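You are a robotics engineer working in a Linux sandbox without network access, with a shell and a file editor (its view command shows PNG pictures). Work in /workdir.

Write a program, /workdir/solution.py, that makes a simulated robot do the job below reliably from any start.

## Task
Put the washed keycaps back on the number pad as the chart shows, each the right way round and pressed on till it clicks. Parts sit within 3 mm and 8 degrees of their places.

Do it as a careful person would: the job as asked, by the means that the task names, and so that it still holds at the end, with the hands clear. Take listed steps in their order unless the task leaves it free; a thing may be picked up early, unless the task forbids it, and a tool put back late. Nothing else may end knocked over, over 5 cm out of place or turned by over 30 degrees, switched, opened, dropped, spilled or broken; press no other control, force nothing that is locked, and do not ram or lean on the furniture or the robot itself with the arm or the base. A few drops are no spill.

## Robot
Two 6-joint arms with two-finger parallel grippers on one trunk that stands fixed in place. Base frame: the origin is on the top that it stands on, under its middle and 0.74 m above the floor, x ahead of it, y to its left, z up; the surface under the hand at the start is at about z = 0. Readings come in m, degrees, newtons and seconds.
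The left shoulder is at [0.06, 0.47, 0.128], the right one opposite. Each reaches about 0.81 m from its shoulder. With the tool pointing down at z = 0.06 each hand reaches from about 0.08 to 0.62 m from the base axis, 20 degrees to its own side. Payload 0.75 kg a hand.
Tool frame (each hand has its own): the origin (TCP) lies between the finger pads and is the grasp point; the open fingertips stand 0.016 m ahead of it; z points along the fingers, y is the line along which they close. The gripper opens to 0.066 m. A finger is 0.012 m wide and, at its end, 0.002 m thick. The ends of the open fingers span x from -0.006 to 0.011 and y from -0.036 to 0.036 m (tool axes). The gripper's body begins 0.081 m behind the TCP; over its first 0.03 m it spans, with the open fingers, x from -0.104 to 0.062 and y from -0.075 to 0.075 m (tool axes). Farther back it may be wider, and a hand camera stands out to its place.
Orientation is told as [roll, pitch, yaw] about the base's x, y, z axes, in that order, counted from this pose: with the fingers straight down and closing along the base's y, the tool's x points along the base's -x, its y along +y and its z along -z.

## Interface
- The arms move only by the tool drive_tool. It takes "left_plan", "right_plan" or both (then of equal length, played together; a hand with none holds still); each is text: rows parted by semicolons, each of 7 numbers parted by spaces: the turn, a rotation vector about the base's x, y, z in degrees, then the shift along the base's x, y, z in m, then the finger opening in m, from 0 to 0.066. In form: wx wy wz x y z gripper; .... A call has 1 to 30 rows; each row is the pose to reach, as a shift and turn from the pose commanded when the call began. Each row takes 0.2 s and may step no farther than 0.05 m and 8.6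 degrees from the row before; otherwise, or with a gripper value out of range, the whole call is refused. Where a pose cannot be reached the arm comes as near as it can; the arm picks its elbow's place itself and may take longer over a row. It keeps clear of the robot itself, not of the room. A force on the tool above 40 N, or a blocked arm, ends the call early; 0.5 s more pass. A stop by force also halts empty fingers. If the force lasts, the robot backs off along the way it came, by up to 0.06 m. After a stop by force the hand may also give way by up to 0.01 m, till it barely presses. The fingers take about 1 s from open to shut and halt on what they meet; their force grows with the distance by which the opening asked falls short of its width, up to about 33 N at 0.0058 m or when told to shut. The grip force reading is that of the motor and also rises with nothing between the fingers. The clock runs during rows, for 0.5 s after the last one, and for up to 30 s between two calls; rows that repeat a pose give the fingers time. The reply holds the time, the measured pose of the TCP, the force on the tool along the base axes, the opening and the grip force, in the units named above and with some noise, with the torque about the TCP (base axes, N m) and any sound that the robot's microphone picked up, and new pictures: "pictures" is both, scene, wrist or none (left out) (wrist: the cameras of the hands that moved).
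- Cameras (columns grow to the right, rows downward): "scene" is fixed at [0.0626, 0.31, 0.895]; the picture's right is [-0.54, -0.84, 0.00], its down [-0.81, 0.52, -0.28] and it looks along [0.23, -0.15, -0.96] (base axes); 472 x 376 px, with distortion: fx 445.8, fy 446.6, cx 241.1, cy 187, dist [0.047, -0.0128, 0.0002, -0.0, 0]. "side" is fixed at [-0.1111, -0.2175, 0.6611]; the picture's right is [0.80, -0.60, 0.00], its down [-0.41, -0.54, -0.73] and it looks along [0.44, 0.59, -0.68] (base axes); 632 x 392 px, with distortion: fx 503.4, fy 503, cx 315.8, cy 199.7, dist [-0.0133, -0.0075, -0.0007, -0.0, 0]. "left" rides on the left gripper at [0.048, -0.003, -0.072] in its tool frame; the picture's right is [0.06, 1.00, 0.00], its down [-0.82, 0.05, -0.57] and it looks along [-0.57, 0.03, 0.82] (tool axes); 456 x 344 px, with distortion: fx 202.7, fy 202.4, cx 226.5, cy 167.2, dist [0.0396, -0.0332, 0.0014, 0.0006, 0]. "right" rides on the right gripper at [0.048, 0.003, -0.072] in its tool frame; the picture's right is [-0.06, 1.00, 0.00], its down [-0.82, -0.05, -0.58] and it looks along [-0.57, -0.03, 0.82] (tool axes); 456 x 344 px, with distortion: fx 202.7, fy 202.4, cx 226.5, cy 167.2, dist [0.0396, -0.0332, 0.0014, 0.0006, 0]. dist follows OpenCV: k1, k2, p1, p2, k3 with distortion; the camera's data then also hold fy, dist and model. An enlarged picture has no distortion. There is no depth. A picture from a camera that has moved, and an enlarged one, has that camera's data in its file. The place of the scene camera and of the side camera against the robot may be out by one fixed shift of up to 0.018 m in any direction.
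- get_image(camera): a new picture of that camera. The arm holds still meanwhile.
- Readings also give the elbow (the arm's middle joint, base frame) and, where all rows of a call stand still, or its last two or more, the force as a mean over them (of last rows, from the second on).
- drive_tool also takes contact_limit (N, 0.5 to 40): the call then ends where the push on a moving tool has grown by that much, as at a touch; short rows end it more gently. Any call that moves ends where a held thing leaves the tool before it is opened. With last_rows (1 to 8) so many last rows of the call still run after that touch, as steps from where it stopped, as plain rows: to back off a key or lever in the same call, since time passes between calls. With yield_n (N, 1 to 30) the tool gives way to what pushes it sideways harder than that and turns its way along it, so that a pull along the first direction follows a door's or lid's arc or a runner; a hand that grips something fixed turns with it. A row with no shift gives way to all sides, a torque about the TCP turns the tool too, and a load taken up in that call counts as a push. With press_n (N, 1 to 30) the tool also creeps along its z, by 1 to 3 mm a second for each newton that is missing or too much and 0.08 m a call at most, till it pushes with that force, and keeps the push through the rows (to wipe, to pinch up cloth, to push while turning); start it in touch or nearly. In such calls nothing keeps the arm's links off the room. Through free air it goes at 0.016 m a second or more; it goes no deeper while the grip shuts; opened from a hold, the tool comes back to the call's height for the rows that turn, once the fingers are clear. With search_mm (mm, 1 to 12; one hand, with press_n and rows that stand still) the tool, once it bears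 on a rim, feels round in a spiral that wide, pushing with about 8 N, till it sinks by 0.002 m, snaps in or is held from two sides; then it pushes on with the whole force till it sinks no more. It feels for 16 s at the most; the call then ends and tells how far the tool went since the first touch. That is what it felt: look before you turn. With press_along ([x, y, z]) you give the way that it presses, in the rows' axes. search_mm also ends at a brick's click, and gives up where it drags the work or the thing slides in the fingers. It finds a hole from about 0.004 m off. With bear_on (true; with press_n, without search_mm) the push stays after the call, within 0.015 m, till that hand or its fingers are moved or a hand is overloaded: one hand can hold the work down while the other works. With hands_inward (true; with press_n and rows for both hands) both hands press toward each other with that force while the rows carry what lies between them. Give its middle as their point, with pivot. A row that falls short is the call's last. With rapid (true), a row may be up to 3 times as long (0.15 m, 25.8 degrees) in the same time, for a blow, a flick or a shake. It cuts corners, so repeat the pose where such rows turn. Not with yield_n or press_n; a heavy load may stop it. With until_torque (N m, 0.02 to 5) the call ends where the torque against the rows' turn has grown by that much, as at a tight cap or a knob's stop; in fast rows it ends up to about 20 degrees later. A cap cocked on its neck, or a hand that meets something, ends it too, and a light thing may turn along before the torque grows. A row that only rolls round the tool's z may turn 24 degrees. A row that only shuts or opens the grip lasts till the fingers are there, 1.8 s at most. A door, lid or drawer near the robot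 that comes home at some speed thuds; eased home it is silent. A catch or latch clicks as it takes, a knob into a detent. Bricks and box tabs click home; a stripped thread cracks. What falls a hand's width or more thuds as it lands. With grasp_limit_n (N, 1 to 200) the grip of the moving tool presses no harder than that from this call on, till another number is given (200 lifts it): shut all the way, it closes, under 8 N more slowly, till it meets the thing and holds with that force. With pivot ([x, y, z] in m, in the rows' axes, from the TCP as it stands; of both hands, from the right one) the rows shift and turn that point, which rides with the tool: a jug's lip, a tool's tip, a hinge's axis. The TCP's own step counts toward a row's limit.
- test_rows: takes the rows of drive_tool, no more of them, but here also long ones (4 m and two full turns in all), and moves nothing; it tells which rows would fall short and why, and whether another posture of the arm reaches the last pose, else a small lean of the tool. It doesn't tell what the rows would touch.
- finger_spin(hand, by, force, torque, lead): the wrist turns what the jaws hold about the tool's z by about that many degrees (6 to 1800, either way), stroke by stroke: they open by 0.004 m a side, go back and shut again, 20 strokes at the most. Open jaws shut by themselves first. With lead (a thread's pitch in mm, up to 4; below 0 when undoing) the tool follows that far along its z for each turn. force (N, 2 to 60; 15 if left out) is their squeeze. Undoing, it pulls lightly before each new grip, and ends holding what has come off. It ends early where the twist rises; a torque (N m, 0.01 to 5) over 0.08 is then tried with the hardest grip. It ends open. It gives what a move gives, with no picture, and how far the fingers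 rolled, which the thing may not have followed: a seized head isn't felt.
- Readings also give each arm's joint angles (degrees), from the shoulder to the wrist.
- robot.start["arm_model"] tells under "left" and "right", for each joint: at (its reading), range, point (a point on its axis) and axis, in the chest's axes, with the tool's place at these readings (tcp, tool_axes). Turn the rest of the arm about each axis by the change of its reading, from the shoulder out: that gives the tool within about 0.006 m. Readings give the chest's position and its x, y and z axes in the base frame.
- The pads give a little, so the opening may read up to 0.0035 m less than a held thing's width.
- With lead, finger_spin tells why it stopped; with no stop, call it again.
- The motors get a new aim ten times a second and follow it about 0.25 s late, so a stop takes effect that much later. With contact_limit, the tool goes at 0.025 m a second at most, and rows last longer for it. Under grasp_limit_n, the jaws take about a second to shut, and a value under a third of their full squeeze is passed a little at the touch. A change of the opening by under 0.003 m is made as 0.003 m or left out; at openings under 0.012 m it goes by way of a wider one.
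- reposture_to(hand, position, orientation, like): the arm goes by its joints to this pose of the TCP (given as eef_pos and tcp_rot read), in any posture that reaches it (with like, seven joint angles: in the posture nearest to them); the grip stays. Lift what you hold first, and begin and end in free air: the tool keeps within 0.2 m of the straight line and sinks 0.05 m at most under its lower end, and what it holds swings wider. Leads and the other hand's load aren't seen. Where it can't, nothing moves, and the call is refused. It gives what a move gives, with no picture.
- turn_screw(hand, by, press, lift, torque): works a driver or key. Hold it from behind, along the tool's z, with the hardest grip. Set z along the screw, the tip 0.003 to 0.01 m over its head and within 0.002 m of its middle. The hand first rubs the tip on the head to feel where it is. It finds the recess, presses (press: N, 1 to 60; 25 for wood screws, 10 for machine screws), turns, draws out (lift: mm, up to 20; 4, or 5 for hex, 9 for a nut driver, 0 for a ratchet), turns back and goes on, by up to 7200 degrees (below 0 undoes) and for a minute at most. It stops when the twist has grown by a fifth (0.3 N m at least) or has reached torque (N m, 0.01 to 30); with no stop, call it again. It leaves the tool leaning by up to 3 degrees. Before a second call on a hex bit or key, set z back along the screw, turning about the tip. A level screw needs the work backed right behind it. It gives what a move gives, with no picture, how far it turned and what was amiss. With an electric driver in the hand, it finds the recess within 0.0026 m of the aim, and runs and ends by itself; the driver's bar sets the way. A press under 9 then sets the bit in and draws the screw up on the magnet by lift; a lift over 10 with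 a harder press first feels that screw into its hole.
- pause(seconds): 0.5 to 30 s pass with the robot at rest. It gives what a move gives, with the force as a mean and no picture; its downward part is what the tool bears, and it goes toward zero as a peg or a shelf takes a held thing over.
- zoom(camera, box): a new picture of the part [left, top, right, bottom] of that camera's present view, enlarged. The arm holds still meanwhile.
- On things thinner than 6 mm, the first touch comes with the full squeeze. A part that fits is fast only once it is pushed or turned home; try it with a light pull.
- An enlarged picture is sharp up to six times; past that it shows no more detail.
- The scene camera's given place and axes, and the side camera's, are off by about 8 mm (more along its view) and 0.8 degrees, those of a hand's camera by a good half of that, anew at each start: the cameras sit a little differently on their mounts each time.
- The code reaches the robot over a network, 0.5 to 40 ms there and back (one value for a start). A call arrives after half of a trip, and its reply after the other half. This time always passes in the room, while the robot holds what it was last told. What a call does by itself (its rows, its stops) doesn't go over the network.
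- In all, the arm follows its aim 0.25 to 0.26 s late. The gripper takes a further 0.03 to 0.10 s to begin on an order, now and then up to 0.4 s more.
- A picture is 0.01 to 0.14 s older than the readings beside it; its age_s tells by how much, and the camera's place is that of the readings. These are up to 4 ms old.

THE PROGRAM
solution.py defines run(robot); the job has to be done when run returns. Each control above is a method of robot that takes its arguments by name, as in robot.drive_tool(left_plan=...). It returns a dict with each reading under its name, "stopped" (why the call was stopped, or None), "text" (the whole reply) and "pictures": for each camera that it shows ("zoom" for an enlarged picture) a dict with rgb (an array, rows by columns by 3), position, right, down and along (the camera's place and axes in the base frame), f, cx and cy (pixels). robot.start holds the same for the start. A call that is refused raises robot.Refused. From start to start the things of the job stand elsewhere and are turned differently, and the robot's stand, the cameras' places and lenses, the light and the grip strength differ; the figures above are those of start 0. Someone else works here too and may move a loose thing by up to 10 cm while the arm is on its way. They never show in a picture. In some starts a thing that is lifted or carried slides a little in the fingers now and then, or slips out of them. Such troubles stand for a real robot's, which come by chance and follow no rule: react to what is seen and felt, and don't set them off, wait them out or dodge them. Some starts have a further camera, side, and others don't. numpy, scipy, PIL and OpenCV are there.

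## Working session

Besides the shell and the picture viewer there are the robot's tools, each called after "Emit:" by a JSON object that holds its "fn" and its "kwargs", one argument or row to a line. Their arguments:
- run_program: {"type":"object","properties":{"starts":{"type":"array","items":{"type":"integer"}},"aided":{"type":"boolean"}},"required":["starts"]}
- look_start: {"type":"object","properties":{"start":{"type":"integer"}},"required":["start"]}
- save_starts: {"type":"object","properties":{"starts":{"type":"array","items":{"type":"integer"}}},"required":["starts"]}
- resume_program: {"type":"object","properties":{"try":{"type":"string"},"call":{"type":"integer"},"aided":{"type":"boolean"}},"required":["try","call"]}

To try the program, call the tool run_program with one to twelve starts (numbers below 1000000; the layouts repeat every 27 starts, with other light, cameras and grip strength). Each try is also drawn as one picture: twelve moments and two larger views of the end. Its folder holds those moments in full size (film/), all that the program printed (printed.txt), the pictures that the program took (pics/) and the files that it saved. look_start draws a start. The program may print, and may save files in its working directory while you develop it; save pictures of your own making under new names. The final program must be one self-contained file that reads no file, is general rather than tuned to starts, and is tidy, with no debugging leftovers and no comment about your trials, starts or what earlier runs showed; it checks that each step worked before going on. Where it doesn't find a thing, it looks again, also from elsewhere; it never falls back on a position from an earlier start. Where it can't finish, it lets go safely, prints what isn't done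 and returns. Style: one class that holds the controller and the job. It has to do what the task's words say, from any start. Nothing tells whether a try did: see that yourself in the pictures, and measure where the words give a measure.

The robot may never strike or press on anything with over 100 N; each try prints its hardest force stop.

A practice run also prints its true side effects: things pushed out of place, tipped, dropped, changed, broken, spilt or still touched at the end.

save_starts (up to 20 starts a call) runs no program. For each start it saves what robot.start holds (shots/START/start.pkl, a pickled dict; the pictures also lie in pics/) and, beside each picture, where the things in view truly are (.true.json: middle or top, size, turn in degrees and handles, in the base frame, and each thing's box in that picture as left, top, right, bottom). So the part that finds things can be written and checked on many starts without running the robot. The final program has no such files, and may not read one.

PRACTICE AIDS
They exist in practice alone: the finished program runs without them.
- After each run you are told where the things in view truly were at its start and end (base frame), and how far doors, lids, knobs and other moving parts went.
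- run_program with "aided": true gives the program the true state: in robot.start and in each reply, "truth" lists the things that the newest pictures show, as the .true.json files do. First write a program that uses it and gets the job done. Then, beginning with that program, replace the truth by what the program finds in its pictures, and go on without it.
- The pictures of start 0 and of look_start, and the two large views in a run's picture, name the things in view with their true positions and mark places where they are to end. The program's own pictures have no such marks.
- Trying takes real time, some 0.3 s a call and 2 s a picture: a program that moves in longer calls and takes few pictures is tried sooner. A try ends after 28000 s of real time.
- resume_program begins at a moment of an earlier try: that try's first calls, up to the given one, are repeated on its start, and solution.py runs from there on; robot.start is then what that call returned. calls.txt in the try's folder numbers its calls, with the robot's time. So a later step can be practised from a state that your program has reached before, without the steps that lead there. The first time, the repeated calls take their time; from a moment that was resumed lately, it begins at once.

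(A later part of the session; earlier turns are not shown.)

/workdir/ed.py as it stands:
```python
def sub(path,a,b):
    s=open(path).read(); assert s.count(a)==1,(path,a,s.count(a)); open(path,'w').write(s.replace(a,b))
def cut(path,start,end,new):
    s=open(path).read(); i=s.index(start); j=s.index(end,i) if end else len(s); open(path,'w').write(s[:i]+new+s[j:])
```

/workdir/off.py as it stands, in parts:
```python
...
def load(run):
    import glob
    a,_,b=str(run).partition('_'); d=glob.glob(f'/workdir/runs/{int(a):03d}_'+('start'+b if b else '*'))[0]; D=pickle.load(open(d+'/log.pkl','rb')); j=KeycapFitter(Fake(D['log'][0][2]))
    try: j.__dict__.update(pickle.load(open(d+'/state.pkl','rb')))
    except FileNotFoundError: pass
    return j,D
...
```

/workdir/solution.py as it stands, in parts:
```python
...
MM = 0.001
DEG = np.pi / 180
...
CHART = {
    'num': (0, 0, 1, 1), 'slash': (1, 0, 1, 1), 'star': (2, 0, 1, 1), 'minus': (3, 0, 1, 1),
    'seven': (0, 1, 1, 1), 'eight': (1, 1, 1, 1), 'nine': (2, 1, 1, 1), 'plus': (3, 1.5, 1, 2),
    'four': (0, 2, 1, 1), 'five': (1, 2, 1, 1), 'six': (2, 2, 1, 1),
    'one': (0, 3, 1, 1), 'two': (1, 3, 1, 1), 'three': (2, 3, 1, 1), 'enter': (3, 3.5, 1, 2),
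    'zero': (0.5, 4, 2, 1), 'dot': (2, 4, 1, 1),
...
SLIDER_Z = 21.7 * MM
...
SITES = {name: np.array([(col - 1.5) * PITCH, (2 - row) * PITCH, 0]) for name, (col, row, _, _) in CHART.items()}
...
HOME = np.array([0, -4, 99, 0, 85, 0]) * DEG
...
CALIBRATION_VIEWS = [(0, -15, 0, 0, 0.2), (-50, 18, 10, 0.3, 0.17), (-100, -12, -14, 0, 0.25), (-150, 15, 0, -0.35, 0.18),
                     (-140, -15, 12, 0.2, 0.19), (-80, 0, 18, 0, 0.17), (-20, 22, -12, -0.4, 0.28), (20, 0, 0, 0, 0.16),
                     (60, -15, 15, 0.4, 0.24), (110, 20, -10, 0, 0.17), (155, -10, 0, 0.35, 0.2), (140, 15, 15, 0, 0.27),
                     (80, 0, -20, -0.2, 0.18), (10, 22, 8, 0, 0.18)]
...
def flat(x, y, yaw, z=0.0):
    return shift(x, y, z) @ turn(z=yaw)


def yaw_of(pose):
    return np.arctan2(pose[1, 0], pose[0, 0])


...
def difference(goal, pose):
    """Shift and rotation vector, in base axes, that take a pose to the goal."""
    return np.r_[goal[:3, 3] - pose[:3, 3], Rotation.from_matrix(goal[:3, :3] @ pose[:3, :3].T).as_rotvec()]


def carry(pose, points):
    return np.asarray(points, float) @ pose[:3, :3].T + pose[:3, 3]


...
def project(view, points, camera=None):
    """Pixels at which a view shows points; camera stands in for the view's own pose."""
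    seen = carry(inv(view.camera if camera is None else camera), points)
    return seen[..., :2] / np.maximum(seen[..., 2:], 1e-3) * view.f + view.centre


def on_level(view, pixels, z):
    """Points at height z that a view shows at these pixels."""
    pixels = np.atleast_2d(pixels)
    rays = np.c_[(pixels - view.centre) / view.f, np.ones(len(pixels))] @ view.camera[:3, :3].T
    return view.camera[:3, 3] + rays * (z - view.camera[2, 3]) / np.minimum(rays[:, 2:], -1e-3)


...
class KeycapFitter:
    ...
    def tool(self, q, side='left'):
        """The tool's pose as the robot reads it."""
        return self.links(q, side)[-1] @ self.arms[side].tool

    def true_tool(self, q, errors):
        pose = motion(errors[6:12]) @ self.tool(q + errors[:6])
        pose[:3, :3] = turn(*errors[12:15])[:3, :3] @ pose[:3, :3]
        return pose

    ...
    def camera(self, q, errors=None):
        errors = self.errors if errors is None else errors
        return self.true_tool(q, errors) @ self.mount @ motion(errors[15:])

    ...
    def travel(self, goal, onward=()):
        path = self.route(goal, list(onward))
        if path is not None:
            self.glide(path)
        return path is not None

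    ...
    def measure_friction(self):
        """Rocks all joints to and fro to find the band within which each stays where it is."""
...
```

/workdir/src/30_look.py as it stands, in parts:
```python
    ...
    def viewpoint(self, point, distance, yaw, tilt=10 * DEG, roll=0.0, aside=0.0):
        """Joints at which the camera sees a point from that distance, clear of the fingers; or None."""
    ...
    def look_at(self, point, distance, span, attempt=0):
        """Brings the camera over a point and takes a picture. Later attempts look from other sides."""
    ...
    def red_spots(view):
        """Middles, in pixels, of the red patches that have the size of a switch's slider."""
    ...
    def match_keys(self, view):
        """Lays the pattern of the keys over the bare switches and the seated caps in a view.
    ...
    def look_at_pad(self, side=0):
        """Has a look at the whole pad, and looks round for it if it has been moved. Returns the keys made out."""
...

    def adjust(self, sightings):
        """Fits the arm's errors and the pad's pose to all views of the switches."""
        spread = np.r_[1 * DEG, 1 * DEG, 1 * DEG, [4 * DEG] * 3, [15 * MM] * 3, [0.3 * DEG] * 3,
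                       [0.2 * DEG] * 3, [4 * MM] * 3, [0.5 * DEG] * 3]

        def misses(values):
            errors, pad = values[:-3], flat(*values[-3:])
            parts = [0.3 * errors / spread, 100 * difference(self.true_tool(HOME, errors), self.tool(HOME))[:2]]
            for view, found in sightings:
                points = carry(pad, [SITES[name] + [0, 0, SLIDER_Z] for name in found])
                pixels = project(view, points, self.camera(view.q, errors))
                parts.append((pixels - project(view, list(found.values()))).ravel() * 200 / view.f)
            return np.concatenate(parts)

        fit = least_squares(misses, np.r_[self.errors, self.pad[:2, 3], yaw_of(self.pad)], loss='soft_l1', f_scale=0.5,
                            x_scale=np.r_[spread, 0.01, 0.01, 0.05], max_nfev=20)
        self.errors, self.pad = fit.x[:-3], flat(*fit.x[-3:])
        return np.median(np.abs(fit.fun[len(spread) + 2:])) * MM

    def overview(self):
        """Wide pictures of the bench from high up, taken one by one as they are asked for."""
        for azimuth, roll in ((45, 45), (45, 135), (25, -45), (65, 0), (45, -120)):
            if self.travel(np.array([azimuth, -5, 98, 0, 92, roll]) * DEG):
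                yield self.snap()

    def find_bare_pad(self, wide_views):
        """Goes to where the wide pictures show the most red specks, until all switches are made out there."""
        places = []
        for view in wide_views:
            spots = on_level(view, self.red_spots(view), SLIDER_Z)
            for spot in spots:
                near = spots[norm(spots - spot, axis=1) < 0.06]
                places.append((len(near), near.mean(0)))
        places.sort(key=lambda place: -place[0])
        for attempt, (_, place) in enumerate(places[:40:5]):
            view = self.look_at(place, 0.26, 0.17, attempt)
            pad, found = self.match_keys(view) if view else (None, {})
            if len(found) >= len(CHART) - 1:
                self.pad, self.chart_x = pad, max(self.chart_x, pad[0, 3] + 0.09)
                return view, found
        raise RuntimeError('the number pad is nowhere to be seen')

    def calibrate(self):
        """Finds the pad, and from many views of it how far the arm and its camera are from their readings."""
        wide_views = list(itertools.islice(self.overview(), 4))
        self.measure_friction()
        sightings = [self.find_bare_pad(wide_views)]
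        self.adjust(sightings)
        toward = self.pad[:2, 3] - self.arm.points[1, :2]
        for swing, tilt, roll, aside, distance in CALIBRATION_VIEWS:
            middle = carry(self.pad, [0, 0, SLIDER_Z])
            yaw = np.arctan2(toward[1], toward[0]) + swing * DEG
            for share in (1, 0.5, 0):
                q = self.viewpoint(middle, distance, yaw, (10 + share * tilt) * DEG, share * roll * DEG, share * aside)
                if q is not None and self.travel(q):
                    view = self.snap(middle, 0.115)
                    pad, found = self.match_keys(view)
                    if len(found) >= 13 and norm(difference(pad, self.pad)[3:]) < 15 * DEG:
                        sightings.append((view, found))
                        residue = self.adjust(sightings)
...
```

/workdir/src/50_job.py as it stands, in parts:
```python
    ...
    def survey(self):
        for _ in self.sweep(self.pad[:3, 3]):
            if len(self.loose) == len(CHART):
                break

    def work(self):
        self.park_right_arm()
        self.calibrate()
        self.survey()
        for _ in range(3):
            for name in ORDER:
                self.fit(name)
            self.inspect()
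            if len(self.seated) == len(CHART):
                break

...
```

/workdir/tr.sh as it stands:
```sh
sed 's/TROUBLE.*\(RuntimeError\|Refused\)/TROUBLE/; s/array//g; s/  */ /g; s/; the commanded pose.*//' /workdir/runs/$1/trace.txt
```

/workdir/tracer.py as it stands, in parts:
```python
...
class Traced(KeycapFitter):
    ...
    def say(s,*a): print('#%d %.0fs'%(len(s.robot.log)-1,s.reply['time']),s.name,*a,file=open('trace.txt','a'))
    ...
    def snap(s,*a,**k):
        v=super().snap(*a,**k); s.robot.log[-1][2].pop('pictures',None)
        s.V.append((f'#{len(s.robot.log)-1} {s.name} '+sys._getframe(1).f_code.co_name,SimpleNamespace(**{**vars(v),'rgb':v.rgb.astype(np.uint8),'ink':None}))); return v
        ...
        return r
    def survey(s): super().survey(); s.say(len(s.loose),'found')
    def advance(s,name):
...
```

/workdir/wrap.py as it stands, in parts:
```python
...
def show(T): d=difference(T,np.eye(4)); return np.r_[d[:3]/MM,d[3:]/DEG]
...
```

```bash
cd /workdir && python3 - <<'E'
from ed import *
p='src/30_look.py'
cut(p,"    def adjust(self, sightings):","    def overview(self):",'''    def adjust(self, sightings):
        """Fits the arm's errors and the pad's pose to the views of the switches. Tells whether all of them agree."""
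        spread = np.r_[1 * DEG, 1 * DEG, 1 * DEG, [4 * DEG] * 3, [15 * MM] * 3, [0.3 * DEG] * 3,
                       [0.2 * DEG] * 3, [4 * MM] * 3, [0.5 * DEG] * 3]

        def misses(values):
            errors, pad = values[:-3], flat(*values[-3:])
            parts = [0.3 * errors / spread, 100 * difference(self.true_tool(HOME, errors), self.tool(HOME))[:2]]
            for view, found in sightings:
                points = carry(pad, [SITES[name] + [0, 0, SLIDER_Z] for name in found])
                pixels = project(view, points, self.camera(view.q, errors))
                parts.append((pixels - project(view, list(found.values()))).ravel() * 200 / view.f)
            return parts

        fit = least_squares(lambda values: np.concatenate(misses(values)),
                            np.r_[self.errors, self.pad[:2, 3], yaw_of(self.pad)], loss='soft_l1', f_scale=0.5,
                            x_scale=np.r_[spread, 0.01, 0.01, 0.05], max_nfev=20).x
        self.errors, self.pad = fit[:-3], flat(*fit[-3:])
        return all(np.median(np.abs(part)) < 1.2 for part in misses(fit)[2:])

''')
cut(p,"    def overview(self):",None,'''    def overview(self):
        """Wide pictures of the bench from high up, taken one by one as they are asked for."""
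        for azimuth, roll in ((45, 45), (45, 135), (25, -45), (65, 0), (45, -120)):
            if self.travel(np.array([azimuth, -5, 98, 0, 92, roll]) * DEG):
                yield self.snap()

    def find_bare_pad(self, wide_views):
        """Goes to where the wide pictures show the most red specks, until all switches are made out there."""
        places = []
        for view in wide_views:
            spots = on_level(view, self.red_spots(view), SLIDER_Z)
            for spot in spots:
                near = spots[norm(spots - spot, axis=1) < 0.06]
                places.append((len(near), near.mean(0)))
        places.sort(key=lambda place: -place[0])
        for attempt, (_, place) in enumerate(places[:40:5]):
            view = self.look_at(place, 0.26, 0.17, attempt)
            pad, found = self.match_keys(view) if view else (None, {})
            if len(found) >= len(CHART) - 1:
                self.pad, self.chart_x = pad, max(self.chart_x, pad[0, 3] + 0.07)
                return view, found
        return None

    def circle_pad(self):
        """Views of the pad from many postures, each with the switches made out in it."""
        toward = self.pad[:2, 3] - self.arm.points[1, :2]
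        for swing, tilt, roll, aside, distance in CALIBRATION_VIEWS:
            middle = carry(self.pad, [0, 0, SLIDER_Z])
            yaw = np.arctan2(toward[1], toward[0]) + swing * DEG
            for share in (1, 0.5, 0):
                q = self.viewpoint(middle, distance, yaw, (10 + share * tilt) * DEG, share * roll * DEG, share * aside)
                if q is not None and self.travel(q):
                    view = self.snap(middle, 0.115)
                    pad, found = self.match_keys(view)
                    if len(found) >= 13 and norm(difference(pad, self.pad)[3:]) < 15 * DEG:
                        yield view, found
                    break

    def calibrate(self, views_needed):
        """Finds how far the arm and its camera are from their readings. It fails if the pad is moved meanwhile."""
        self.errors = np.zeros_like(self.errors)
        wide_views = list(itertools.islice(self.overview(), 4))
        self.measure_friction()
        sightings = [self.find_bare_pad(wide_views)]
        if not sightings[0] or not self.adjust(sightings):
            return False
        for sighting in self.circle_pad():
            sightings.append(sighting)
            if not self.adjust(sightings):
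                return False
        return len(sightings) >= views_needed
''')
p='src/50_job.py'
sub(p,"        self.calibrate()\n        self.survey()\n","""        if not any(self.calibrate(views_needed) for views_needed in (11, 10, 8, 6)):
            raise RuntimeError('the arm could not be calibrated on the number pad')
        self.survey()
""")
sub(p,"""            if len(self.loose) == len(CHART):
                break
""","""            if len(self.loose) == len(CHART):
                break
        self.look_at_pad()
""")
sub('tracer.py',"    def survey(s)","    def calibrate(s,n): r=super().calibrate(n); s.say('calibrated',r,show(s.pad)[[0,1,5]].round(1)); return r\n    def survey(s)")
E
sh build.sh; cp full.py solution.py; python3 - <<'E'
import pickle,numpy as np
L=pickle.load(open('/workdir/layouts.pkl','rb'))
print(type(L)); 
try:
    k=list(L)[0]; print(k, L[k] if isinstance(L,dict) else '')
except Exception as e: print(e)
E
```

```text
<class 'dict'>
0 {'number pad': {'name': 'number pad', 'centre': [0.255, 0.25, 0.011], 'size': [0.094, 0.124, 0.021], 'yaw': -90.0, 'tilt': 0, 'foot_top_z': [0.0, 0.021], 'box': [45, -61, 139, 6]}, 'num': {'name': 'num keycap', 'centre': [0.054, 0.346, 0.006], 'size': [0.018, 0.018, 0.012], 'yaw': -109.0, 'tilt': 0, 'foot_top_z': [0.0, 0.012]}, 'slash': {'name': 'slash keycap', 'centre': [0.283, 0.365, 0.006], 'size': [0.018, 0.018, 0.012], 'yaw': -130.0, 'tilt': 0, 'foot_top_z': [0.0, 0.012], 'box': [179, -39, 198, -13]}, 'star': {'name': 'star keycap', 'centre': [0.295, 0.056, 0.006], 'size': [0.018, 0.018, 0.012], 'yaw': -88.0, 'tilt': 0, 'foot_top_z': [0.0, 0.012], 'box': [-10, -9, 3, 15]}, 'minus': {'name': 'minus keycap', 'centre': [0.27, 0.099, 0.006], 'size': [0.018, 0.018, 0.012], 'yaw': -78.0, 'tilt': 0, 'foot_top_z':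 [0.0, 0.012], 'box': [4, -26, 16, -8]}, 'seven': {'name': 'seven keycap', 'centre': [0.085, 0.151, 0.006], 'size': [0.018, 0.018, 0.012], 'yaw': 110.0, 'tilt': 0, 'foot_top_z': [0.0, 0.012]}, 'eight': {'name': 'eight keycap', 'centre': [0.339, 0.341, 0.006], 'size': [0.018, 0.018, 0.012], 'yaw': 26.0, 'tilt': 0, 'foot_top_z': [0.0, 0.012], 'box': [163, 17, 181, 35]}, 'nine': {'name': 'nine keycap', 'centre': [0.164, 0.329, 0.006], 'size': [0.018, 0.018, 0.012], 'yaw': 144.0, 'tilt': 0, 'foot_top_z': [0.0, 0.012]}, 'plus': {'name': 'plus keycap', 'centre': [0.432, 0.26, 0.006], 'size': [0.018, 0.037, 0.012], 'yaw': -125.0, 'tilt': 0, 'foot_top_z': [0.0, 0.012], 'box': [114, 77, 136, 102]}, 'four': {'name': 'four keycap', 'centre': [0.206, 0.446, 0.006], 'size': [0.018, 0.018, 0.012], 'yaw': 122.0, 'tilt': 0, 'foot_top_z': [0.0, 0.012]}, 'five': {'name': 'five keycap', 'centre': [0.348, 0.122, 0.006], 'size': [0.018, 0.018, 0.012], 'yaw': -157.0, 'tilt': 0, 'foot_top_z': [0.0, 0.012], 'box': [7, 13, 30, 33]}, 'six': {'name': 'six keycap', 'centre': [0.308, 0.14, 0.006], 'size': [0.018, 0.018, 0.012], 'yaw': -107.0, 'tilt': 0, 'foot_top_z': [0.0, 0.012], 'box': [11, -19, 33, 4]}, 'one': {'name': 'one keycap', 'centre': [0.409, 0.322, 0.006], 'size': [0.018, 0.018, 0.012], 'yaw': -74.0, 'tilt': 0, 'foot_top_z': [0.0, 0.012], 'box': [154, 71, 170, 86]}, 'two': {'name': 'two keycap', 'centre': [0.18, 0.04, 0.006], 'size': [0.018, 0.018, 0.012], 'yaw': 77.0, 'tilt': 0, 'foot_top_z': [0.0, 0.012]}, 'three': {'name': 'three keycap', 'centre': [0.189, 0.131, 0.006], 'size': [0.018, 0.018, 0.012], 'yaw': 36.0, 'tilt': 0, 'foot_top_z': [0.0, 0.012]}, 'enter': {'name': 'enter keycap', 'centre': [0.291, 0.444, 0.006], 'size': [0.018, 0.037, 0.012], 'yaw': 100.0, 'tilt': 0, 'foot_top_z':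 [0.0, 0.012], 'box': [243, -30, 257, 8]}}
```

Emit:
{"fn": "run_program", "kwargs": {
  "starts": [10,12,13,26,3,20],
  "aided": true
}}

```text
start 10: the program ran to its end; ended at 800 s after 652 calls; force stops 0; side effects: none; picture: runs/037_start10/film.png
truly, at the start (base frame, m): number pad middle [0.305, 0.2, 0.011], turned -90.0 degrees; num keycap middle [0.345, 0.458, 0.006], turned -82.0 degrees; slash keycap middle [0.427, 0.258, 0.006], turned 22.0 degrees; star keycap middle [0.384, -0.016, 0.006], turned -65.0 degrees; minus keycap middle [0.214, 0.183, 0.006], turned -68.0 degrees; seven keycap middle [0.16, 0.17, 0.006], turned -106.0 degrees; eight keycap middle [0.332, 0.36, 0.006], turned -145.0 degrees; nine keycap middle [0.293, 0.31, 0.006], turned 17.0 degrees; plus keycap middle [0.406, 0.135, 0.006], turned 126.0 degrees; four keycap middle [0.444, 0.41, 0.006], turned 123.0 degrees; five keycap middle [0.411, 0.187, 0.006], turned -54.0 degrees; six keycap middle [0.21, 0.138, 0.006], turned -42.0 degrees; one keycap middle [0.478, 0.319, 0.006], turned -168.0 degrees; two keycap middle [0.205, 0.015, 0.006], turned 131.0 degrees; three keycap middle [0.307, 0.078, 0.006], turned -17.0 degrees; enter keycap middle [0.358, 0.311, 0.006], turned 93.0 degrees
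truly, at the end (base frame, m): number pad middle [0.3, 0.211, 0.011], turned -93.0 degrees; num keycap middle [0.333, 0.238, 0.029], turned -93.0 degrees; slash keycap middle [0.332, 0.219, 0.029], turned -93.0 degrees; star keycap middle [0.331, 0.2, 0.029], turned -92.0 degrees; minus keycap middle [0.331, 0.181, 0.029], turned -93.0 degrees; seven keycap middle [0.314, 0.239, 0.029], turned -93.0 degrees; eight keycap middle [0.313, 0.22, 0.029], turned -93.0 degrees; nine keycap middle [0.312, 0.201, 0.029], turned -93.0 degrees; plus keycap middle [0.302, 0.182, 0.029], turned -93.0 degrees; four keycap middle [0.295, 0.24, 0.029], turned -93.0 degrees; five keycap middle [0.294, 0.221, 0.029], turned -93.0 degrees; six keycap middle [0.293, 0.202, 0.029], turned -93.0 degrees; one keycap middle [0.276, 0.241, 0.029], turned -93.0 degrees; two keycap middle [0.275, 0.222, 0.029], turned -92.0 degrees; three keycap middle [0.274, 0.203, 0.029], turned -93.0 degrees; enter keycap middle [0.264, 0.184, 0.029], turned -93.0 degrees
Cap "seven" needs another try: stopped in row 3 (left hand): the held thing left the tool; the commanded pose is now the measured one
All caps are pressed on.
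{'drive_tool': [412, 901.312625169754], 'test_rows': [88, 38.71095681190491], 'zoom': [152, 132.72591161727905]}

start 12: the program ran to its end; ended at 837 s after 706 calls; force stops 0; side effects: none; picture: runs/037_start12/film.png
truly, at the start (base frame, m): number pad middle [0.255, 0.15, 0.011], turned -90.0 degrees; num keycap middle [0.189, 0.261, 0.006], turned -40.0 degrees; slash keycap middle [0.308, 0.245, 0.006], turned -105.0 degrees; star keycap middle [0.333, -0.077, 0.006], turned -91.0 degrees; minus keycap middle [0.137, 0.072, 0.006], turned 106.0 degrees; seven keycap middle [0.194, -0.014, 0.006], turned -79.0 degrees; eight keycap middle [0.23, 0.263, 0.006], turned -120.0 degrees; nine keycap middle [0.154, 0.35, 0.006], turned -82.0 degrees; plus keycap middle [0.426, 0.164, 0.006], turned -102.0 degrees; four keycap middle [0.238, 0.394, 0.006], turned -75.0 degrees; five keycap middle [0.402, 0.01, 0.006], turned -136.0 degrees; six keycap middle [0.37, 0.193, 0.006], turned 77.0 degrees; one keycap middle [0.281, 0.33, 0.006], turned 156.0 degrees; two keycap middle [0.071, -0.001, 0.006], turned 95.0 degrees; three keycap middle [0.187, 0.03, 0.006], turned -126.0 degrees; enter keycap middle [0.374, 0.325, 0.006], turned -110.0 degrees
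truly, at the end (base frame, m): number pad middle [0.301, 0.26, 0.011], turned -20.0 degrees; num keycap middle [0.285, 0.3, 0.029], turned -20.0 degrees; slash keycap middle [0.302, 0.293, 0.029], turned -20.0 degrees; star keycap middle [0.32, 0.287, 0.029], turned -19.0 degrees; minus keycap middle [0.338, 0.28, 0.029], turned -19.0 degrees; seven keycap middle [0.278, 0.282, 0.029], turned -20.0 degrees; eight keycap middle [0.296, 0.275, 0.029], turned -20.0 degrees; nine keycap middle [0.314, 0.269, 0.029], turned -19.0 degrees; plus keycap middle [0.329, 0.253, 0.029], turned -19.0 degrees; four keycap middle [0.272, 0.264, 0.029], turned -19.0 degrees; five keycap middle [0.29, 0.257, 0.029], turned -20.0 degrees; six keycap middle [0.308, 0.251, 0.029], turned -20.0 degrees; one keycap middle [0.258, 0.345, 0.006], turned 97.0 degrees; two keycap middle [0.283, 0.239, 0.029], turned -19.0 degrees; three keycap middle [0.301, 0.233, 0.029], turned -20.0 degrees; enter keycap middle [0.316, 0.218, 0.029], turned -20.0 degrees
Cap "seven" needs another try: the hand does not get down to it
Cap "five" needs another try: the fingers did not get a good hold of it
Cap "five" needs another try: the hand does not get down to it
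Cap "one" needs another try: it is no longer where it was seen
Cap "one" needs another try: the arm cannot get at it
Cap "one" needs another try: the arm cannot get at it
Cap "one" needs another try: the arm cannot get at it
Cap "one" needs another try: the arm cannot get at it
Cap "one" needs another try: the arm cannot get at it
Cap "one" needs another try: the arm cannot get at it
Cap "one" needs another try: the arm cannot get at it
Cap "one" needs another try: the arm cannot get at it
Cap "one" needs another try: the arm cannot get at it
Cap "one" needs another try: the arm cannot get at it
Cap "one" needs another try: the arm cannot get at it
Cap "one" needs another try: the arm cannot get at it
Cap "one" needs another try: the arm cannot get at it
Cap "one" needs another try: the arm cannot get at it
Cap "one" needs another try: the arm cannot get at it
Cap "one" needs another try: the arm cannot get at it
Cap "one" needs another try: the arm cannot get at it
Cap "one" needs another try: the arm cannot get at it
Cap "one" needs another try: the arm cannot get at it
Cap "one" needs another try: the arm cannot get at it
Cap "one" needs another try: the arm cannot get at it
Cap "one" needs another try: the arm cannot get at it
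Cap "one" needs another try: the arm cannot get at it
Cap "one" needs another try: the arm cannot get at it
Cap "one" needs another try: the arm cannot get at it
Cap "one" needs another try: the arm cannot get at it
Cap "one" needs another try: the arm cannot get at it
Cap "one" needs another try: the arm cannot get at it
Cap "one" needs another try: the arm cannot get at it
Cap "one" needs another try: the arm cannot get at it
Cap "one" needs another try: the arm cannot get at it
Cap "one" needs another try: the arm cannot get at it
Cap "one" needs another try: the arm cannot get at it
Cap "one" needs another try: the arm cannot get at it
Cap "one" needs another try: the arm cannot get at it
Not pressed on: one
{'test_rows': [106, 47.74091839790344], 'drive_tool': [411, 888.1010303497314], 'zoom': [189, 170.34040594100952]}

start 13: the program ran to its end; ended at 445 s after 484 calls; force stops 0; side effects: none; picture: runs/037_start13/film.png
truly, at the start (base frame, m): number pad middle [0.305, 0.2, 0.011], turned -90.0 degrees; num keycap middle [0.328, 0.531, 0.006], turned -176.0 degrees; slash keycap middle [0.276, 0.287, 0.006], turned -168.0 degrees; star keycap middle [0.369, 0.005, 0.006], turned -82.0 degrees; minus keycap middle [0.142, 0.231, 0.006], turned 160.0 degrees; seven keycap middle [0.188, 0.058, 0.006], turned -95.0 degrees; eight keycap middle [0.163, 0.329, 0.006], turned -142.0 degrees; nine keycap middle [0.319, 0.295, 0.006], turned 25.0 degrees; plus keycap middle [0.471, 0.201, 0.006], turned 43.0 degrees; four keycap middle [0.198, 0.486, 0.006], turned -146.0 degrees; five keycap middle [0.384, 0.064, 0.006], turned -35.0 degrees; six keycap middle [0.396, 0.123, 0.006], turned -41.0 degrees; one keycap middle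 [0.408, 0.329, 0.006], turned 26.0 degrees; two keycap middle [0.289, 0.073, 0.006], turned -94.0 degrees; three keycap middle [0.203, 0.218, 0.006], turned 171.0 degrees; enter keycap middle [0.416, 0.27, 0.006], turned -42.0 degrees
truly, at the end (base frame, m): number pad middle [0.301, 0.203, 0.011], turned -90.0 degrees; num keycap middle [0.333, 0.231, 0.029], turned -91.0 degrees; slash keycap middle [0.333, 0.212, 0.029], turned -90.0 degrees; star keycap middle [0.334, 0.193, 0.029], turned -90.0 degrees; minus keycap middle [0.334, 0.174, 0.029], turned -89.0 degrees; seven keycap middle [0.314, 0.231, 0.029], turned -89.0 degrees; eight keycap middle [0.314, 0.212, 0.029], turned -90.0 degrees; nine keycap middle [0.315, 0.193, 0.029], turned -90.0 degrees; plus keycap middle [0.305, 0.174, 0.029], turned -90.0 degrees; four keycap middle [0.198, 0.486, 0.006], turned -146.0 degrees; five keycap middle [0.384, 0.064, 0.006], turned -35.0 degrees; six keycap middle [0.396, 0.123, 0.006], turned -41.0 degrees; one keycap middle [0.408, 0.329, 0.006], turned 26.0 degrees; two keycap middle [0.289, 0.073, 0.006], turned -94.0 degrees; three keycap middle [0.203, 0.218, 0.006], turned 171.0 degrees; enter keycap middle [0.416, 0.27, 0.006], turned -42.0 degrees
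row can; nothing moved
Cap "enter" needs another try: row 1 steps farther than a row can; nothing moved
Cap "enter" needs another try: row 1 steps farther than a row can; nothing moved
Cap "enter" needs another try: row 1 steps farther than a row can; nothing moved
Cap "zero" needs another try: row 1 steps farther than a row can; nothing moved
Cap "zero" needs another try: row 1 steps farther than a row can; nothing moved
Cap "zero" needs another try: row 1 steps farther than a row can; nothing moved
Cap "zero" needs another try: row 1 steps farther than a row can; nothing moved
Cap "zero" needs another try: row 1 steps farther than a row can; nothing moved
Cap "zero" needs another try: row 1 steps farther than a row can; nothing moved
Cap "zero" needs another try: row 1 steps farther than a row can; nothing moved
Cap "zero" needs another try: row 1 steps farther than a row can; nothing moved
Cap "zero" needs another try: row 1 steps farther than a row can; nothing moved
Cap "zero" needs another try: row 1 steps farther than a row can; nothing moved
Cap "zero" needs another try: row 1 steps farther than a row can; nothing moved
Cap "zero" needs another try: row 1 steps farther than a row can; nothing moved
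Cap "dot" needs another try: row 1 steps farther than a row can; nothing moved
Cap "dot" needs another try: row 1 steps farther than a row can; nothing moved
Cap "dot" needs another try: row 1 steps farther than a row can; nothing moved
Cap "dot" needs another try: row 1 steps farther than a row can; nothing moved
Cap "dot" needs another try: row 1 steps farther than a row can; nothing moved
Cap "dot" needs another try: row 1 steps farther than a row can; nothing moved
Cap "dot" needs another try: row 1 steps farther than a row can; nothing moved
Cap "dot" needs another try: row 1 steps farther than a row can; nothing moved
Cap "dot" needs another try: row 1 steps farther than a row can; nothing moved
Cap "dot" needs another try: row 1 steps farther than a row can; nothing moved
Cap "dot" needs another try: row 1 steps farther than a row can; nothing moved
Cap "dot" needs another try: row 1 steps farther than a row can; nothing moved
The work cannot go on: row 1 steps farther than a row can; nothing moved
The work cannot go on: row 1 steps farther than a row can; nothing moved
Not pressed on: four, five, six, one, two, three, enter, zero, dot
{'test_rows': [52, 23.450072526931763], 'drive_tool': [231, 508.41506338119507], 'zoom': [92, 84.6830313205719]}

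start 26: the program ran to its end; ended at 3246 s after 2961 calls; force stops 1, the hardest at 44 N; side effects: none; picture: runs/037_start26/film.png
truly, at the start (base frame, m): number pad middle [0.368, 0.143, 0.011], turned -90.0 degrees; num keycap middle [0.196, 0.355, 0.006], turned -145.0 degrees; slash keycap middle [0.229, 0.193, 0.006], turned 5.0 degrees; star keycap middle [0.448, -0.019, 0.006], turned 72.0 degrees; minus keycap middle [0.279, 0.06, 0.006], turned 171.0 degrees; seven keycap middle [0.16, 0.1, 0.006], turned 116.0 degrees; eight keycap middle [0.278, 0.253, 0.006], turned -145.0 degrees; nine keycap middle [0.213, 0.154, 0.006], turned 16.0 degrees; plus keycap middle [0.426, 0.051, 0.006], turned 49.0 degrees; four keycap middle [0.148, 0.353, 0.006], turned 115.0 degrees; five keycap middle [0.218, 0.057, 0.006], turned -172.0 degrees; six keycap middle [0.355, 0.062, 0.006], turned -70.0 degrees; one keycap middle [0.309, 0.38, 0.006], turned 151.0 degrees; two keycap middle [0.11, 0.079, 0.006], turned -104.0 degrees; three keycap middle [0.232, 0.108, 0.006], turned -11.0 degrees; enter keycap middle [0.398, 0.242, 0.006], turned -80.0 degrees
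truly, at the end (base frame, m): number pad middle [0.473, 0.353, 0.011], turned -34.0 degrees; num keycap middle [0.467, 0.396, 0.029], turned -33.0 degrees; slash keycap middle [0.483, 0.385, 0.029], turned -34.0 degrees; star keycap middle [0.498, 0.375, 0.029], turned -34.0 degrees; minus keycap middle [0.514, 0.364, 0.029], turned -33.0 degrees; seven keycap middle [0.456, 0.38, 0.029], turned -34.0 degrees; eight keycap middle [0.472, 0.369, 0.029], turned -33.0 degrees; nine keycap middle [0.488, 0.359, 0.029], turned -33.0 degrees; plus keycap middle [0.499, 0.34, 0.029], turned -33.0 degrees; four keycap middle [0.446, 0.364, 0.029], turned -33.0 degrees; five keycap middle [0.462, 0.353, 0.029], turned -34.0 degrees; six keycap middle [0.477, 0.343, 0.029], turned -34.0 degrees; one keycap middle [0.309, 0.38, 0.006], turned 151.0 degrees; two keycap middle [0.319, 0.135, 0.006], turned 9.0 degrees; three keycap middle [0.232, 0.108, 0.006], turned -11.0 degrees; enter keycap middle [0.092, 0.194, 0.006], turned -91.0 degrees
ther try: the number pad is lost from sight
Cap "enter" needs another try: the number pad is lost from sight
Cap "enter" needs another try: the number pad is lost from sight
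Cap "enter" needs another try: the number pad is lost from sight
Cap "enter" needs another try: the number pad is lost from sight
Cap "enter" needs another try: the number pad is lost from sight
Cap "enter" needs another try: the number pad is lost from sight
Cap "enter" needs another try: the number pad is lost from sight
Cap "enter" needs another try: the number pad is lost from sight
Cap "enter" needs another try: the number pad is lost from sight
Cap "enter" needs another try: the number pad is lost from sight
Cap "zero" needs another try: the number pad is lost from sight
Cap "zero" needs another try: the hand does not get down to it
Cap "zero" needs another try: the hand does not get down to it
Cap "zero" needs another try: it is no longer where it was seen
Cap "zero" needs another try: the hand does not get down to it
Cap "zero" needs another try: the number pad is lost from sight
Cap "zero" needs another try: stopped in row 2 (left hand): the force on the tool passed its limit at 44 N (the readings are from after the stop); the commanded pose is now the measured one
Cap "zero" needs another try: it is no longer where it was seen
Cap "zero" needs another try: it is no longer where it was seen
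Cap "zero" needs another try: the hand does not get down to it
Cap "zero" needs another try: it is no longer where it was seen
Cap "dot" needs another try: the number pad is lost from sight
Cap "dot" needs another try: the number pad is lost from sight
Cap "dot" needs another try: the number pad is lost from sight
Cap "dot" needs another try: the number pad is lost from sight
Cap "dot" needs another try: the number pad is lost from sight
Cap "dot" needs another try: the number pad is lost from sight
Cap "dot" needs another try: the number pad is lost from sight
Cap "dot" needs another try: the number pad is lost from sight
Cap "dot" needs another try: the number pad is lost from sight
Cap "dot" needs another try: the number pad is lost from sight
Cap "dot" needs another try: the number pad is lost from sight
Cap "dot" needs another try: the number pad is lost from sight
The work cannot go on: the number pad is lost from sight
Not pressed on: one, two, three, enter, zero, dot
{'drive_tool': [1405, 2801.3600578308105], 'test_rows': [729, 274.08952474594116], 'zoom': [827, 636.4550139904022]}

start 3: the program ran to its end; ended at 777 s after 644 calls; force stops 0; side effects: none; picture: runs/037_start3/film.png
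truly, at the start (base frame, m): number pad middle [0.255, 0.15, 0.011], turned -90.0 degrees; num keycap middle [0.043, 0.323, 0.006], turned 100.0 degrees; slash keycap middle [0.343, 0.253, 0.006], turned -101.0 degrees; star keycap middle [0.281, -0.064, 0.006], turned -110.0 degrees; minus keycap middle [0.174, 0.245, 0.006], turned -59.0 degrees; seven keycap middle [0.074, 0.049, 0.006], turned 8.0 degrees; eight keycap middle [0.193, 0.321, 0.006], turned -102.0 degrees; nine keycap middle [0.102, 0.224, 0.006], turned -152.0 degrees; plus keycap middle [0.358, 0.025, 0.006], turned 117.0 degrees; four keycap middle [0.249, 0.435, 0.006], turned -4.0 degrees; five keycap middle [0.387, 0.079, 0.006], turned 166.0 degrees; six keycap middle [0.183, 0.072, 0.006], turned -32.0 degrees; one keycap middle [0.395, 0.172, 0.006], turned 121.0 degrees; two keycap middle [0.153, 0.024, 0.006], turned 177.0 degrees; three keycap middle [0.237, 0.041, 0.006], turned -3.0 degrees; enter keycap middle [0.367, 0.303, 0.006], turned -105.0 degrees
truly, at the end (base frame, m): number pad middle [0.312, 0.184, 0.011], turned -91.0 degrees; num keycap middle [0.344, 0.212, 0.029], turned -90.0 degrees; slash keycap middle [0.344, 0.193, 0.029], turned -91.0 degrees; star keycap middle [0.344, 0.174, 0.029], turned -90.0 degrees; minus keycap middle [0.344, 0.155, 0.029], turned -91.0 degrees; seven keycap middle [0.325, 0.212, 0.029], turned -90.0 degrees; eight keycap middle [0.325, 0.193, 0.029], turned -91.0 degrees; nine keycap middle [0.325, 0.174, 0.029], turned -90.0 degrees; plus keycap middle [0.315, 0.155, 0.029], turned -91.0 degrees; four keycap middle [0.306, 0.212, 0.029], turned -91.0 degrees; five keycap middle [0.306, 0.193, 0.029], turned -90.0 degrees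; six keycap middle [0.306, 0.174, 0.029], turned -91.0 degrees; one keycap middle [0.287, 0.213, 0.029], turned -91.0 degrees; two keycap middle [0.287, 0.194, 0.029], turned -90.0 degrees; three keycap middle [0.287, 0.175, 0.029], turned -90.0 degrees; enter keycap middle [0.277, 0.156, 0.029], turned -90.0 degrees
Cap "plus" needs another try: the fingers did not get a good hold of it
Cap "zero" needs another try: the hand does not get down to it
Cap "zero" needs another try: the fingers did not get a good hold of it
All caps are pressed on.
{'drive_tool': [404, 836.6937112808228], 'test_rows': [85, 29.118125200271606], 'zoom': [155, 136.463383436203]}

start 20: the program ran to its end; ended at 764 s after 629 calls; force stops 0; side effects: none; picture: runs/037_start20/film.png
truly, at the start (base frame, m): number pad middle [0.361, 0.182, 0.011], turned -113.0 degrees; num keycap middle [0.186, 0.275, 0.006], turned 74.0 degrees; slash keycap middle [0.152, 0.205, 0.006], turned -177.0 degrees; star keycap middle [0.423, -0.009, 0.006], turned -113.0 degrees; minus keycap middle [0.247, 0.187, 0.006], turned -176.0 degrees; seven keycap middle [0.192, 0.041, 0.006], turned 28.0 degrees; eight keycap middle [0.254, 0.31, 0.006], turned -104.0 degrees; nine keycap middle [0.164, 0.322, 0.006], turned -84.0 degrees; plus keycap middle [0.29, 0.029, 0.006], turned -157.0 degrees; four keycap middle [0.253, 0.253, 0.006], turned -16.0 degrees; five keycap middle [0.249, 0.008, 0.006], turned -82.0 degrees; six keycap middle [0.354, 0.044, 0.006], turned -87.0 degrees; one keycap middle [0.214, 0.222, 0.006], turned -8.0 degrees; two keycap middle [0.141, -0.045, 0.006], turned 26.0 degrees; three keycap middle [0.26, 0.08, 0.006], turned 12.0 degrees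; enter keycap middle [0.323, 0.349, 0.006], turned 52.0 degrees
truly, at the end (base frame, m): number pad middle [0.319, 0.212, 0.011], turned -130.0 degrees; num keycap middle [0.362, 0.213, 0.029], turned -130.0 degrees; slash keycap middle [0.349, 0.198, 0.029], turned -130.0 degrees; star keycap middle [0.337, 0.184, 0.029], turned -131.0 degrees; minus keycap middle [0.325, 0.169, 0.029], turned -130.0 degrees; seven keycap middle [0.347, 0.225, 0.029], turned -131.0 degrees; eight keycap middle [0.335, 0.211, 0.029], turned -130.0 degrees; nine keycap middle [0.322, 0.196, 0.029], turned -130.0 degrees; plus keycap middle [0.303, 0.188, 0.029], turned -131.0 degrees; four keycap middle [0.333, 0.238, 0.029], turned -130.0 degrees; five keycap middle [0.32, 0.223, 0.029], turned -131.0 degrees; six keycap middle [0.308, 0.209, 0.029], turned -131.0 degrees; one keycap middle [0.318, 0.25, 0.029], turned -130.0 degrees; two keycap middle [0.306, 0.235, 0.029], turned -130.0 degrees; three keycap middle [0.293, 0.221, 0.029], turned -131.0 degrees; enter keycap middle [0.274, 0.213, 0.029], turned -130.0 degrees
Cap "star" needs another try: the fingers did not get a good hold of it
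Cap "nine" needs another try: it is not seen in the fingers
Cap "plus" needs another try: the fingers did not get a good hold of it
Cap "dot" needs another try: the fingers did not get a good hold of it
All caps are pressed on.
{'drive_tool': [410, 884.246940612793], 'test_rows': [73, 29.55113387107849], 'zoom': [146, 125.98778200149536]}
```

```bash
cd /workdir; sh tr.sh 037_start12 | uniq -f3 | cut -c1-230
```

```text
#60 68s None calibrated True [245.2 152.5 -90.6]
#102 99s None 17 found
#111 111s num picked 3.5:(0.0 -0.3 3.3)2N 0.3:(-0.0 -0.1 0.5)2N w 0.0146 held [-1.2 0. -4.1 0. 10.1 0.1] 0 d4.9
#116 116s num held [-1.1 -0.2 -2.2 0. 10.1 0.3] 0 d3.1 pad [245. 152.5 -90.7]
#120 121s num slip True 11.5:(-0.9 0.4 11.0)1N 6.5:(0.4 0.6 6.7)1N 2.8:(0.8 -0.1 3.1)1N -2.4:(0.2 -0.2 -2.5)2N
#122 124s num press True 32.3[ 0 -2 20] 32.4[0 0 4]
#136 140s slash picked 3.5:(0.8 1.5 2.4)0N 0.3:(0.4 1.0 1.1)2N 0.3:(0.1 1.0 -0.0)2N w 0.0148 held [-0.7 0. -5.3 0.1 -0. -0. ] 0 d5.3
#141 145s slash held [-0.9 -0.1 -5. 0.1 -0. -0.3] 0 d5.0 pad [245.4 152.4 -90.5]
#148 153s slash slip True 11.5:(-3.0 -1.8 11.1)2N 10.5:(-0.6 0.5 9.2)0N 6.5:(0.4 0.1 8.1)2N 2.8:(1.0 -0.6 3.6)2N 1.6:(0.9 -0.1 1.3)2N 0.8:(0.8 0.2 0.9)2N -2.4:(-0.0 0.4 -2.7)2N
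#150 156s slash press True 29.0[ 0 -1 16] 29.0[ 1 -2 1]
#164 173s star picked 3.5:(1.6 -3.7 5.9)1N 3.9:(0.1 -1.8 4.2)1N 0.3:(-0.2 0.3 0.6)1N w 0.0142 held [ 1.5 -0. -2.7 -0. -19.9 0. ] 0 d4.5
#169 178s star held [ 1.2 -0.1 -2.9 0.2 -19.9 1.2] 0 d4.6 pad [245.4 152.8 -90.2]
#173 183s star slip True 11.5:(0.5 -0.7 11.8)2N 6.5:(-0.5 -0.1 6.0)2N 2.8:(-0.8 0.3 2.4)1N -2.4:(0.7 0.0 -1.7)2N
#176 187s star press True 32.5[ 2 -2 15] 31.5[ 4 -6 19] 31.5[0 0 4]
#191 206s minus picked 8.7:(-2.6 -0.3 8.5)1N 6.5:(-0.6 -0.3 7.0)2N 3.5:(0.2 0.9 2.2)1N 0.3:(0.2 1.0 0.0)0N w 0.0146 held [ 0.2 -0. -5. -0. 0.2 -0. ] 2 d5.0
#197 214s minus held [-1. -0.3 -4. -0. 0.2 -0.3] 2 d4.1 pad [244.9 152.7 -90. ]
#205 223s minus slip True 11.5:(-1.2 2.1 10.5)2N 10.5:(-0.8 1.5 9.2)1N 9.5:(0.0 1.1 8.5)-0N 6.5:(0.1 0.8 7.1)-0N 2.8:(2.5 -3.6 5.2)0N 1.6:(1.1 -1.0 1.8)1N 0.8:(0.0 -0.3 0.5)1N -2.4:(-0.0 -0.3 -1.3)2N
#208 227s minus press True 30.1[ 1 -2 16] 29.5[ 3 -2 23] 29.6[ 1 -2 1]
#219 240s seven TROUBLE the hand does not get down to it 3.5:(-1.1 0.2 3.0)2N 0.3:(-1.9 2.5 -3.8)1N TRUE [194 -14 6] -79 0
#232 260s seven picked 15.9:(-0.2 0.5 12.2)0N 3.5:(0.3 -0.6 7.4)2N 3.5:(-0.3 1.7 1.2)0N 0.3:(-0.6 2.1 -1.6)0N w 0.0149 held [ 0.3 -0. -6.5 -0.3 0. 0.1] -1 d6.5
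#237 266s seven held [ 0.1 -0.2 -6.5 -0.3 0. -0.5] -1 d6.5 pad [245. 152.5 -90.6]
#241 270s seven slip True 11.5:(-1.3 -0.7 11.2)1N 6.5:(0.1 0.2 6.5)1N 2.8:(-0.1 -0.2 3.1)2N -2.4:(0.3 -0.2 -2.5)4N
#243 273s seven press True 28.0[ 2 -3 16] 28.0[ 1 -1 4]
#256 290s eight picked 3.5:(0.1 0.3 3.7)2N 0.3:(0.1 0.3 0.3)1N w 0.0148 held [ 1.8 0. -4.9 0.2 -10.3 -0.2] -1 d5.8
#261 294s eight held [ 1.8 -0.2 -5.1 0.2 -10.3 0.2] -1 d6.0 pad [244.7 152.3 -90.6]
#266 300s eight slip True 11.5:(0.9 1.5 11.9)1N 10.5:(0.0 0.3 9.6)1N 6.5:(-0.5 -0.0 5.6)0N 2.8:(-0.4 -0.0 3.8)2N -2.4:(0.2 -0.6 -1.9)2N
#268 303s eight press True 29.6[ 1 1 16] 29.6[ 2 -2 5]
#281 321s nine picked 3.5:(-0.7 1.2 2.8)1N 0.3:(0.1 0.6 0.7)1N w 0.0144 held [-3.4 0. -2. 0.2 30.1 0.1] 0 d4.6
#286 327s nine held [-3. -0.3 -2.5 -0. 30.1 0.9] 0 d5.0 pad [245. 152.9 -90.3]
#290 332s nine slip True 6.5:(0.2 0.3 9.5)-0N 2.8:(0.3 -0.7 8.2)1N -2.4:(0.6 -1.3 -0.0)1N -1.0:(0.3 -0.4 -2.0)1N
#292 335s nine press True 31.8[ 0 1 16] 32.0[ 0 1 -2]
#308 356s plus picked 10.2:(-1.9 1.7 8.0)1N 6.0:(-1.4 2.5 3.1)2N 0.3:(0.4 0.2 2.5)1N 0.3:(2.3 -1.6 1.9)2N 0.3:(1.7 -0.6 -0.4)1N w 0.0146 held [-2.6 0. -4.6 0.2 10.2 0.3] -1 d5.5
#313 361s plus held [-2.5 -0.2 -4. 0.1 10.2 0.7] -1 d4.9 pad [244.5 152.9 -90.3]
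#317 366s plus slip True 11.5:(0.1 -0.5 11.7)2N 6.5:(-0.4 -0.1 6.3)2N 2.8:(-0.3 -0.1 2.9)1N -2.4:(-0.2 -0.2 -2.0)1N
#319 369s plus press True 30.0[ 1 -2 14] 29.9[ 0 -2 7]
#332 387s four picked 3.5:(-0.2 0.7 3.1)1N 0.3:(0.4 0.8 0.5)2N w 0.014 held [ 2.1 -0. -2.9 0.1 -19.8 -0.4] -1 d4.6
#337 392s four held [ 3. -0.2 -3.3 4.2 -19. -0.4] -1 d4.9 pad [244.5 153.7 -90.2]
#339 394s four held [ 2.8 -0.2 -3.1 4.2 -19. -0.4] -1 d4.7 pad [244.5 153.7 -90.2]
#343 399s four slip True 6.5:(1.6 -1.1 12.6)1N 2.8:(0.9 -0.4 3.8)1N 1.6:(0.0 -0.0 1.7)1N -2.4:(0.7 -0.1 -1.3)2N
#345 401s four press True 32.2[ 2 -1 18] 32.2[ 1 -1 6]
#362 422s five TROUBLE the fingers did not get a good hold of it 3.9:(-1.8 1.0 6.3)-1N 3.5:(-0.3 -0.1 7.0)-1N 3.5:(0.5 -2.1 7.3)0N 0.3:(1.2 -1.9 5.3)0N 0.3:(1.2 -1.9 3.5)2N 0.3:(-0.8 0.4 -3.6)-0N TRUE [402 10 6] -136 0
#373 437s five TROUBLE the hand does not get down to it 11.8:(-1.0 3.0 8.2)-0N 6.2:(-0.1 0.4 7.1)0N 3.5:(0.5 -0.7 6.1)0N 0.3:(1.1 -1.3 1.5)2N 0.3:(-1.0 1.5 -4.4)-1N TRUE [402 10 6] -136 0
#385 455s five picked 18.2:(-0.5 -2.4 18.6)-1N 3.5:(2.2 -1.3 7.6)2N 5.6:(1.2 -0.1 3.6)1N 0.3:(1.3 0.3 0.5)2N w 0.0148 held [ 0.5 0. -5.4 0.1 -10. 0.2] 1 d6.2
#390 460s five held [ -0.2 -0.2 -4.8 -0. -10. -1.4] 1 d5.6 pad [244.5 153.8 -90.2]
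#395 466s five slip True 11.5:(-0.4 1.7 10.6)1N 10.5:(0.5 -0.5 10.6)1N 6.5:(0.7 -1.1 7.4)1N 2.8:(0.3 0.8 3.1)2N -2.4:(0.4 -0.3 -2.1)2N
#397 469s five press True 29.2[ 3 -3 16] 29.2[ 1 -1 5]
#410 486s six picked 3.5:(0.4 1.2 3.6)1N 0.3:(-0.4 1.8 -1.4)2N w 0.0149 held [-0.8 0. -6.5 0.2 0.4 0. ] -1 d6.5
#416 494s six held [-0.7 -0.2 -6.3 0.2 0.4 -0.5] -1 d6.4 pad [243.8 153.7 -90.4]
#419 498s six slip True 6.5:(-0.2 0.6 6.8)2N 2.8:(-0.7 -0.1 3.3)2N -2.4:(-0.1 -0.0 -2.6)1N
#421 500s six press True 27.8[ 1 -2 16] 27.8[ 2 -2 1]
#424 503s six NOT ON STEM TRUE [247 142 39] -91 1
#432 514s one TROUBLE it is no longer where it was seen TRUE [281 330 6] 156 0
#432 514s one SEARCH from [279. 332. 12.] TRUE [281 330 6] 156 0
#446 524s one OUTLINE suspects 1 0.75 [118 282 8] t100 0.63 [132 200 8] t100
#523 621s one OUTLINE examine 3 0.27 [130 289 6] t106 0.26 [129 274 6] t106
#529 627s one OUTLINE examine 2 0.04 [ 66 328 16] t139 0.04 [ 67 312 -2] t83
#541 638s one OUTLINE examine 4 0.48 [259 346 7] t158 0.22 [275 341 -5] t93
#551 649s one OUTLINE examine 3 0.66 [ 385 -115 -2] t165 0.56 [ 381 -113 5] t40
#551 649s one FOUND True [ 386. -115. -8.] True TRUE [258 344 6] 97 0
#551 649s one TROUBLE the arm cannot get at it TRUE [258 344 6] 97 0
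#560 662s two picked 3.5:(-1.4 2.0 1.8)1N 0.3:(-0.9 0.5 0.7)2N w 0.0142 held [-3.2 -0. -1.9 0. 30.2 0.1] -1 d4.5
#584 687s two held [-3.1 -0.2 -1.2 -0. 30.2 0.3] -1 d3.7 pad [298.5 253.1 -18.9]
#587 691s two slip True 6.5:(0.3 -0.4 7.5)1N 2.8:(-0.1 -0.3 2.3)2N -2.4:(-0.1 0.3 -1.7)2N
#589 694s two press True 32.9[-1 -2 16] 32.9[ 1 -2 2]
#602 711s three picked 3.5:(-0.1 0.0 3.7)2N 0.3:(-0.5 0.5 0.4)2N w 0.0146 held [-0.2 0. -5. 0. -0. -0.3] 0 d5.0
#607 718s three held [-0.4 -0.1 -4.8 0. -0. -0.1] 0 d4.8 pad [298.6 253.5 -18.8]
#610 722s three slip True 6.5:(-1.0 -0.6 6.7)2N 2.8:(-0.2 0.3 2.8)2N -2.4:(0.0 0.3 -2.3)1N
#612 724s three press True 29.3[ 2 0 14] 29.4[ 1 -1 1]
#625 740s enter picked 3.5:(-0.5 -0.2 3.8)2N 0.3:(-1.8 0.5 -1.3)1N w 0.0148 held [-0.8 -0. -5.6 0. -9.6 0. ] 1 d6.5
#630 746s enter held [-1. -0.2 -5.7 -0. -9.6 -0.1] 1 d6.5 pad [297.7 254.5 -19.1]
#636 753s enter slip True 11.5:(-0.9 0.1 10.6)1N 6.5:(-0.3 1.6 6.2)1N 2.8:(0.1 1.3 2.6)1N 1.6:(0.4 0.7 0.9)1N -2.4:(0.5 -0.8 -0.6)1N -1.6:(0.4 -0.4 -2.2)1N
#638 755s enter press True 28.8[ 1 -1 16] 28.8[ 1 -3 6]
#654 775s zero picked 3.5:(0.7 1.3 6.1)1N 3.5:(-1.1 -1.3 3.4)0N 0.3:(-0.6 -1.3 2.0)2N 0.3:(-0.5 -1.1 1.0)1N 0.3:(-1.1 -0.1 -1.6)1N w 0.0151 held [ 0.4 -0. -6.6 -0.1 -0.1 -0.2] 0 d6.6
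#659 782s zero held [-0.1 -0.2 -6.4 -0.1 -0.1 -0.2] 0 d6.4 pad [297.1 254.5 -19.4]
#663 787s zero slip True 11.5:(0.8 0.3 11.6)1N 6.5:(-0.1 0.4 6.2)2N 2.8:(0.2 -0.2 2.7)1N -2.4:(0.1 0.1 -2.0)1N
#666 791s zero press True 28.8[ 2 0 17] 27.8[ 1 0 23] 27.8[1 0 1]
#681 810s dot picked 8.8:(-1.8 -0.9 8.3)1N 3.5:(-0.7 -1.4 3.8)2N 0.3:(-0.5 -0.5 1.5)2N 0.3:(0.7 0.9 -1.2)2N w 0.0149 held [ 0.5 0. -6.4 0.2 -0.1 0.1] 0 d6.5
#686 815s dot held [ 0.8 -0.1 -6.2 0.2 -0.1 -0.8] 0 d6.2 pad [296.3 255.7 -20. ]
#689 818s dot slip True 6.5:(0.7 0.4 6.3)2N 2.8:(-0.1 0.8 2.5)2N -2.4:(0.5 -0.2 -2.4)2N
#691 821s dot press True 27.9[ 2 -2 13] 27.9[1 0 4]
#698 829s one TROUBLE the arm cannot get at it TRUE [258 344 6] 97 0
```

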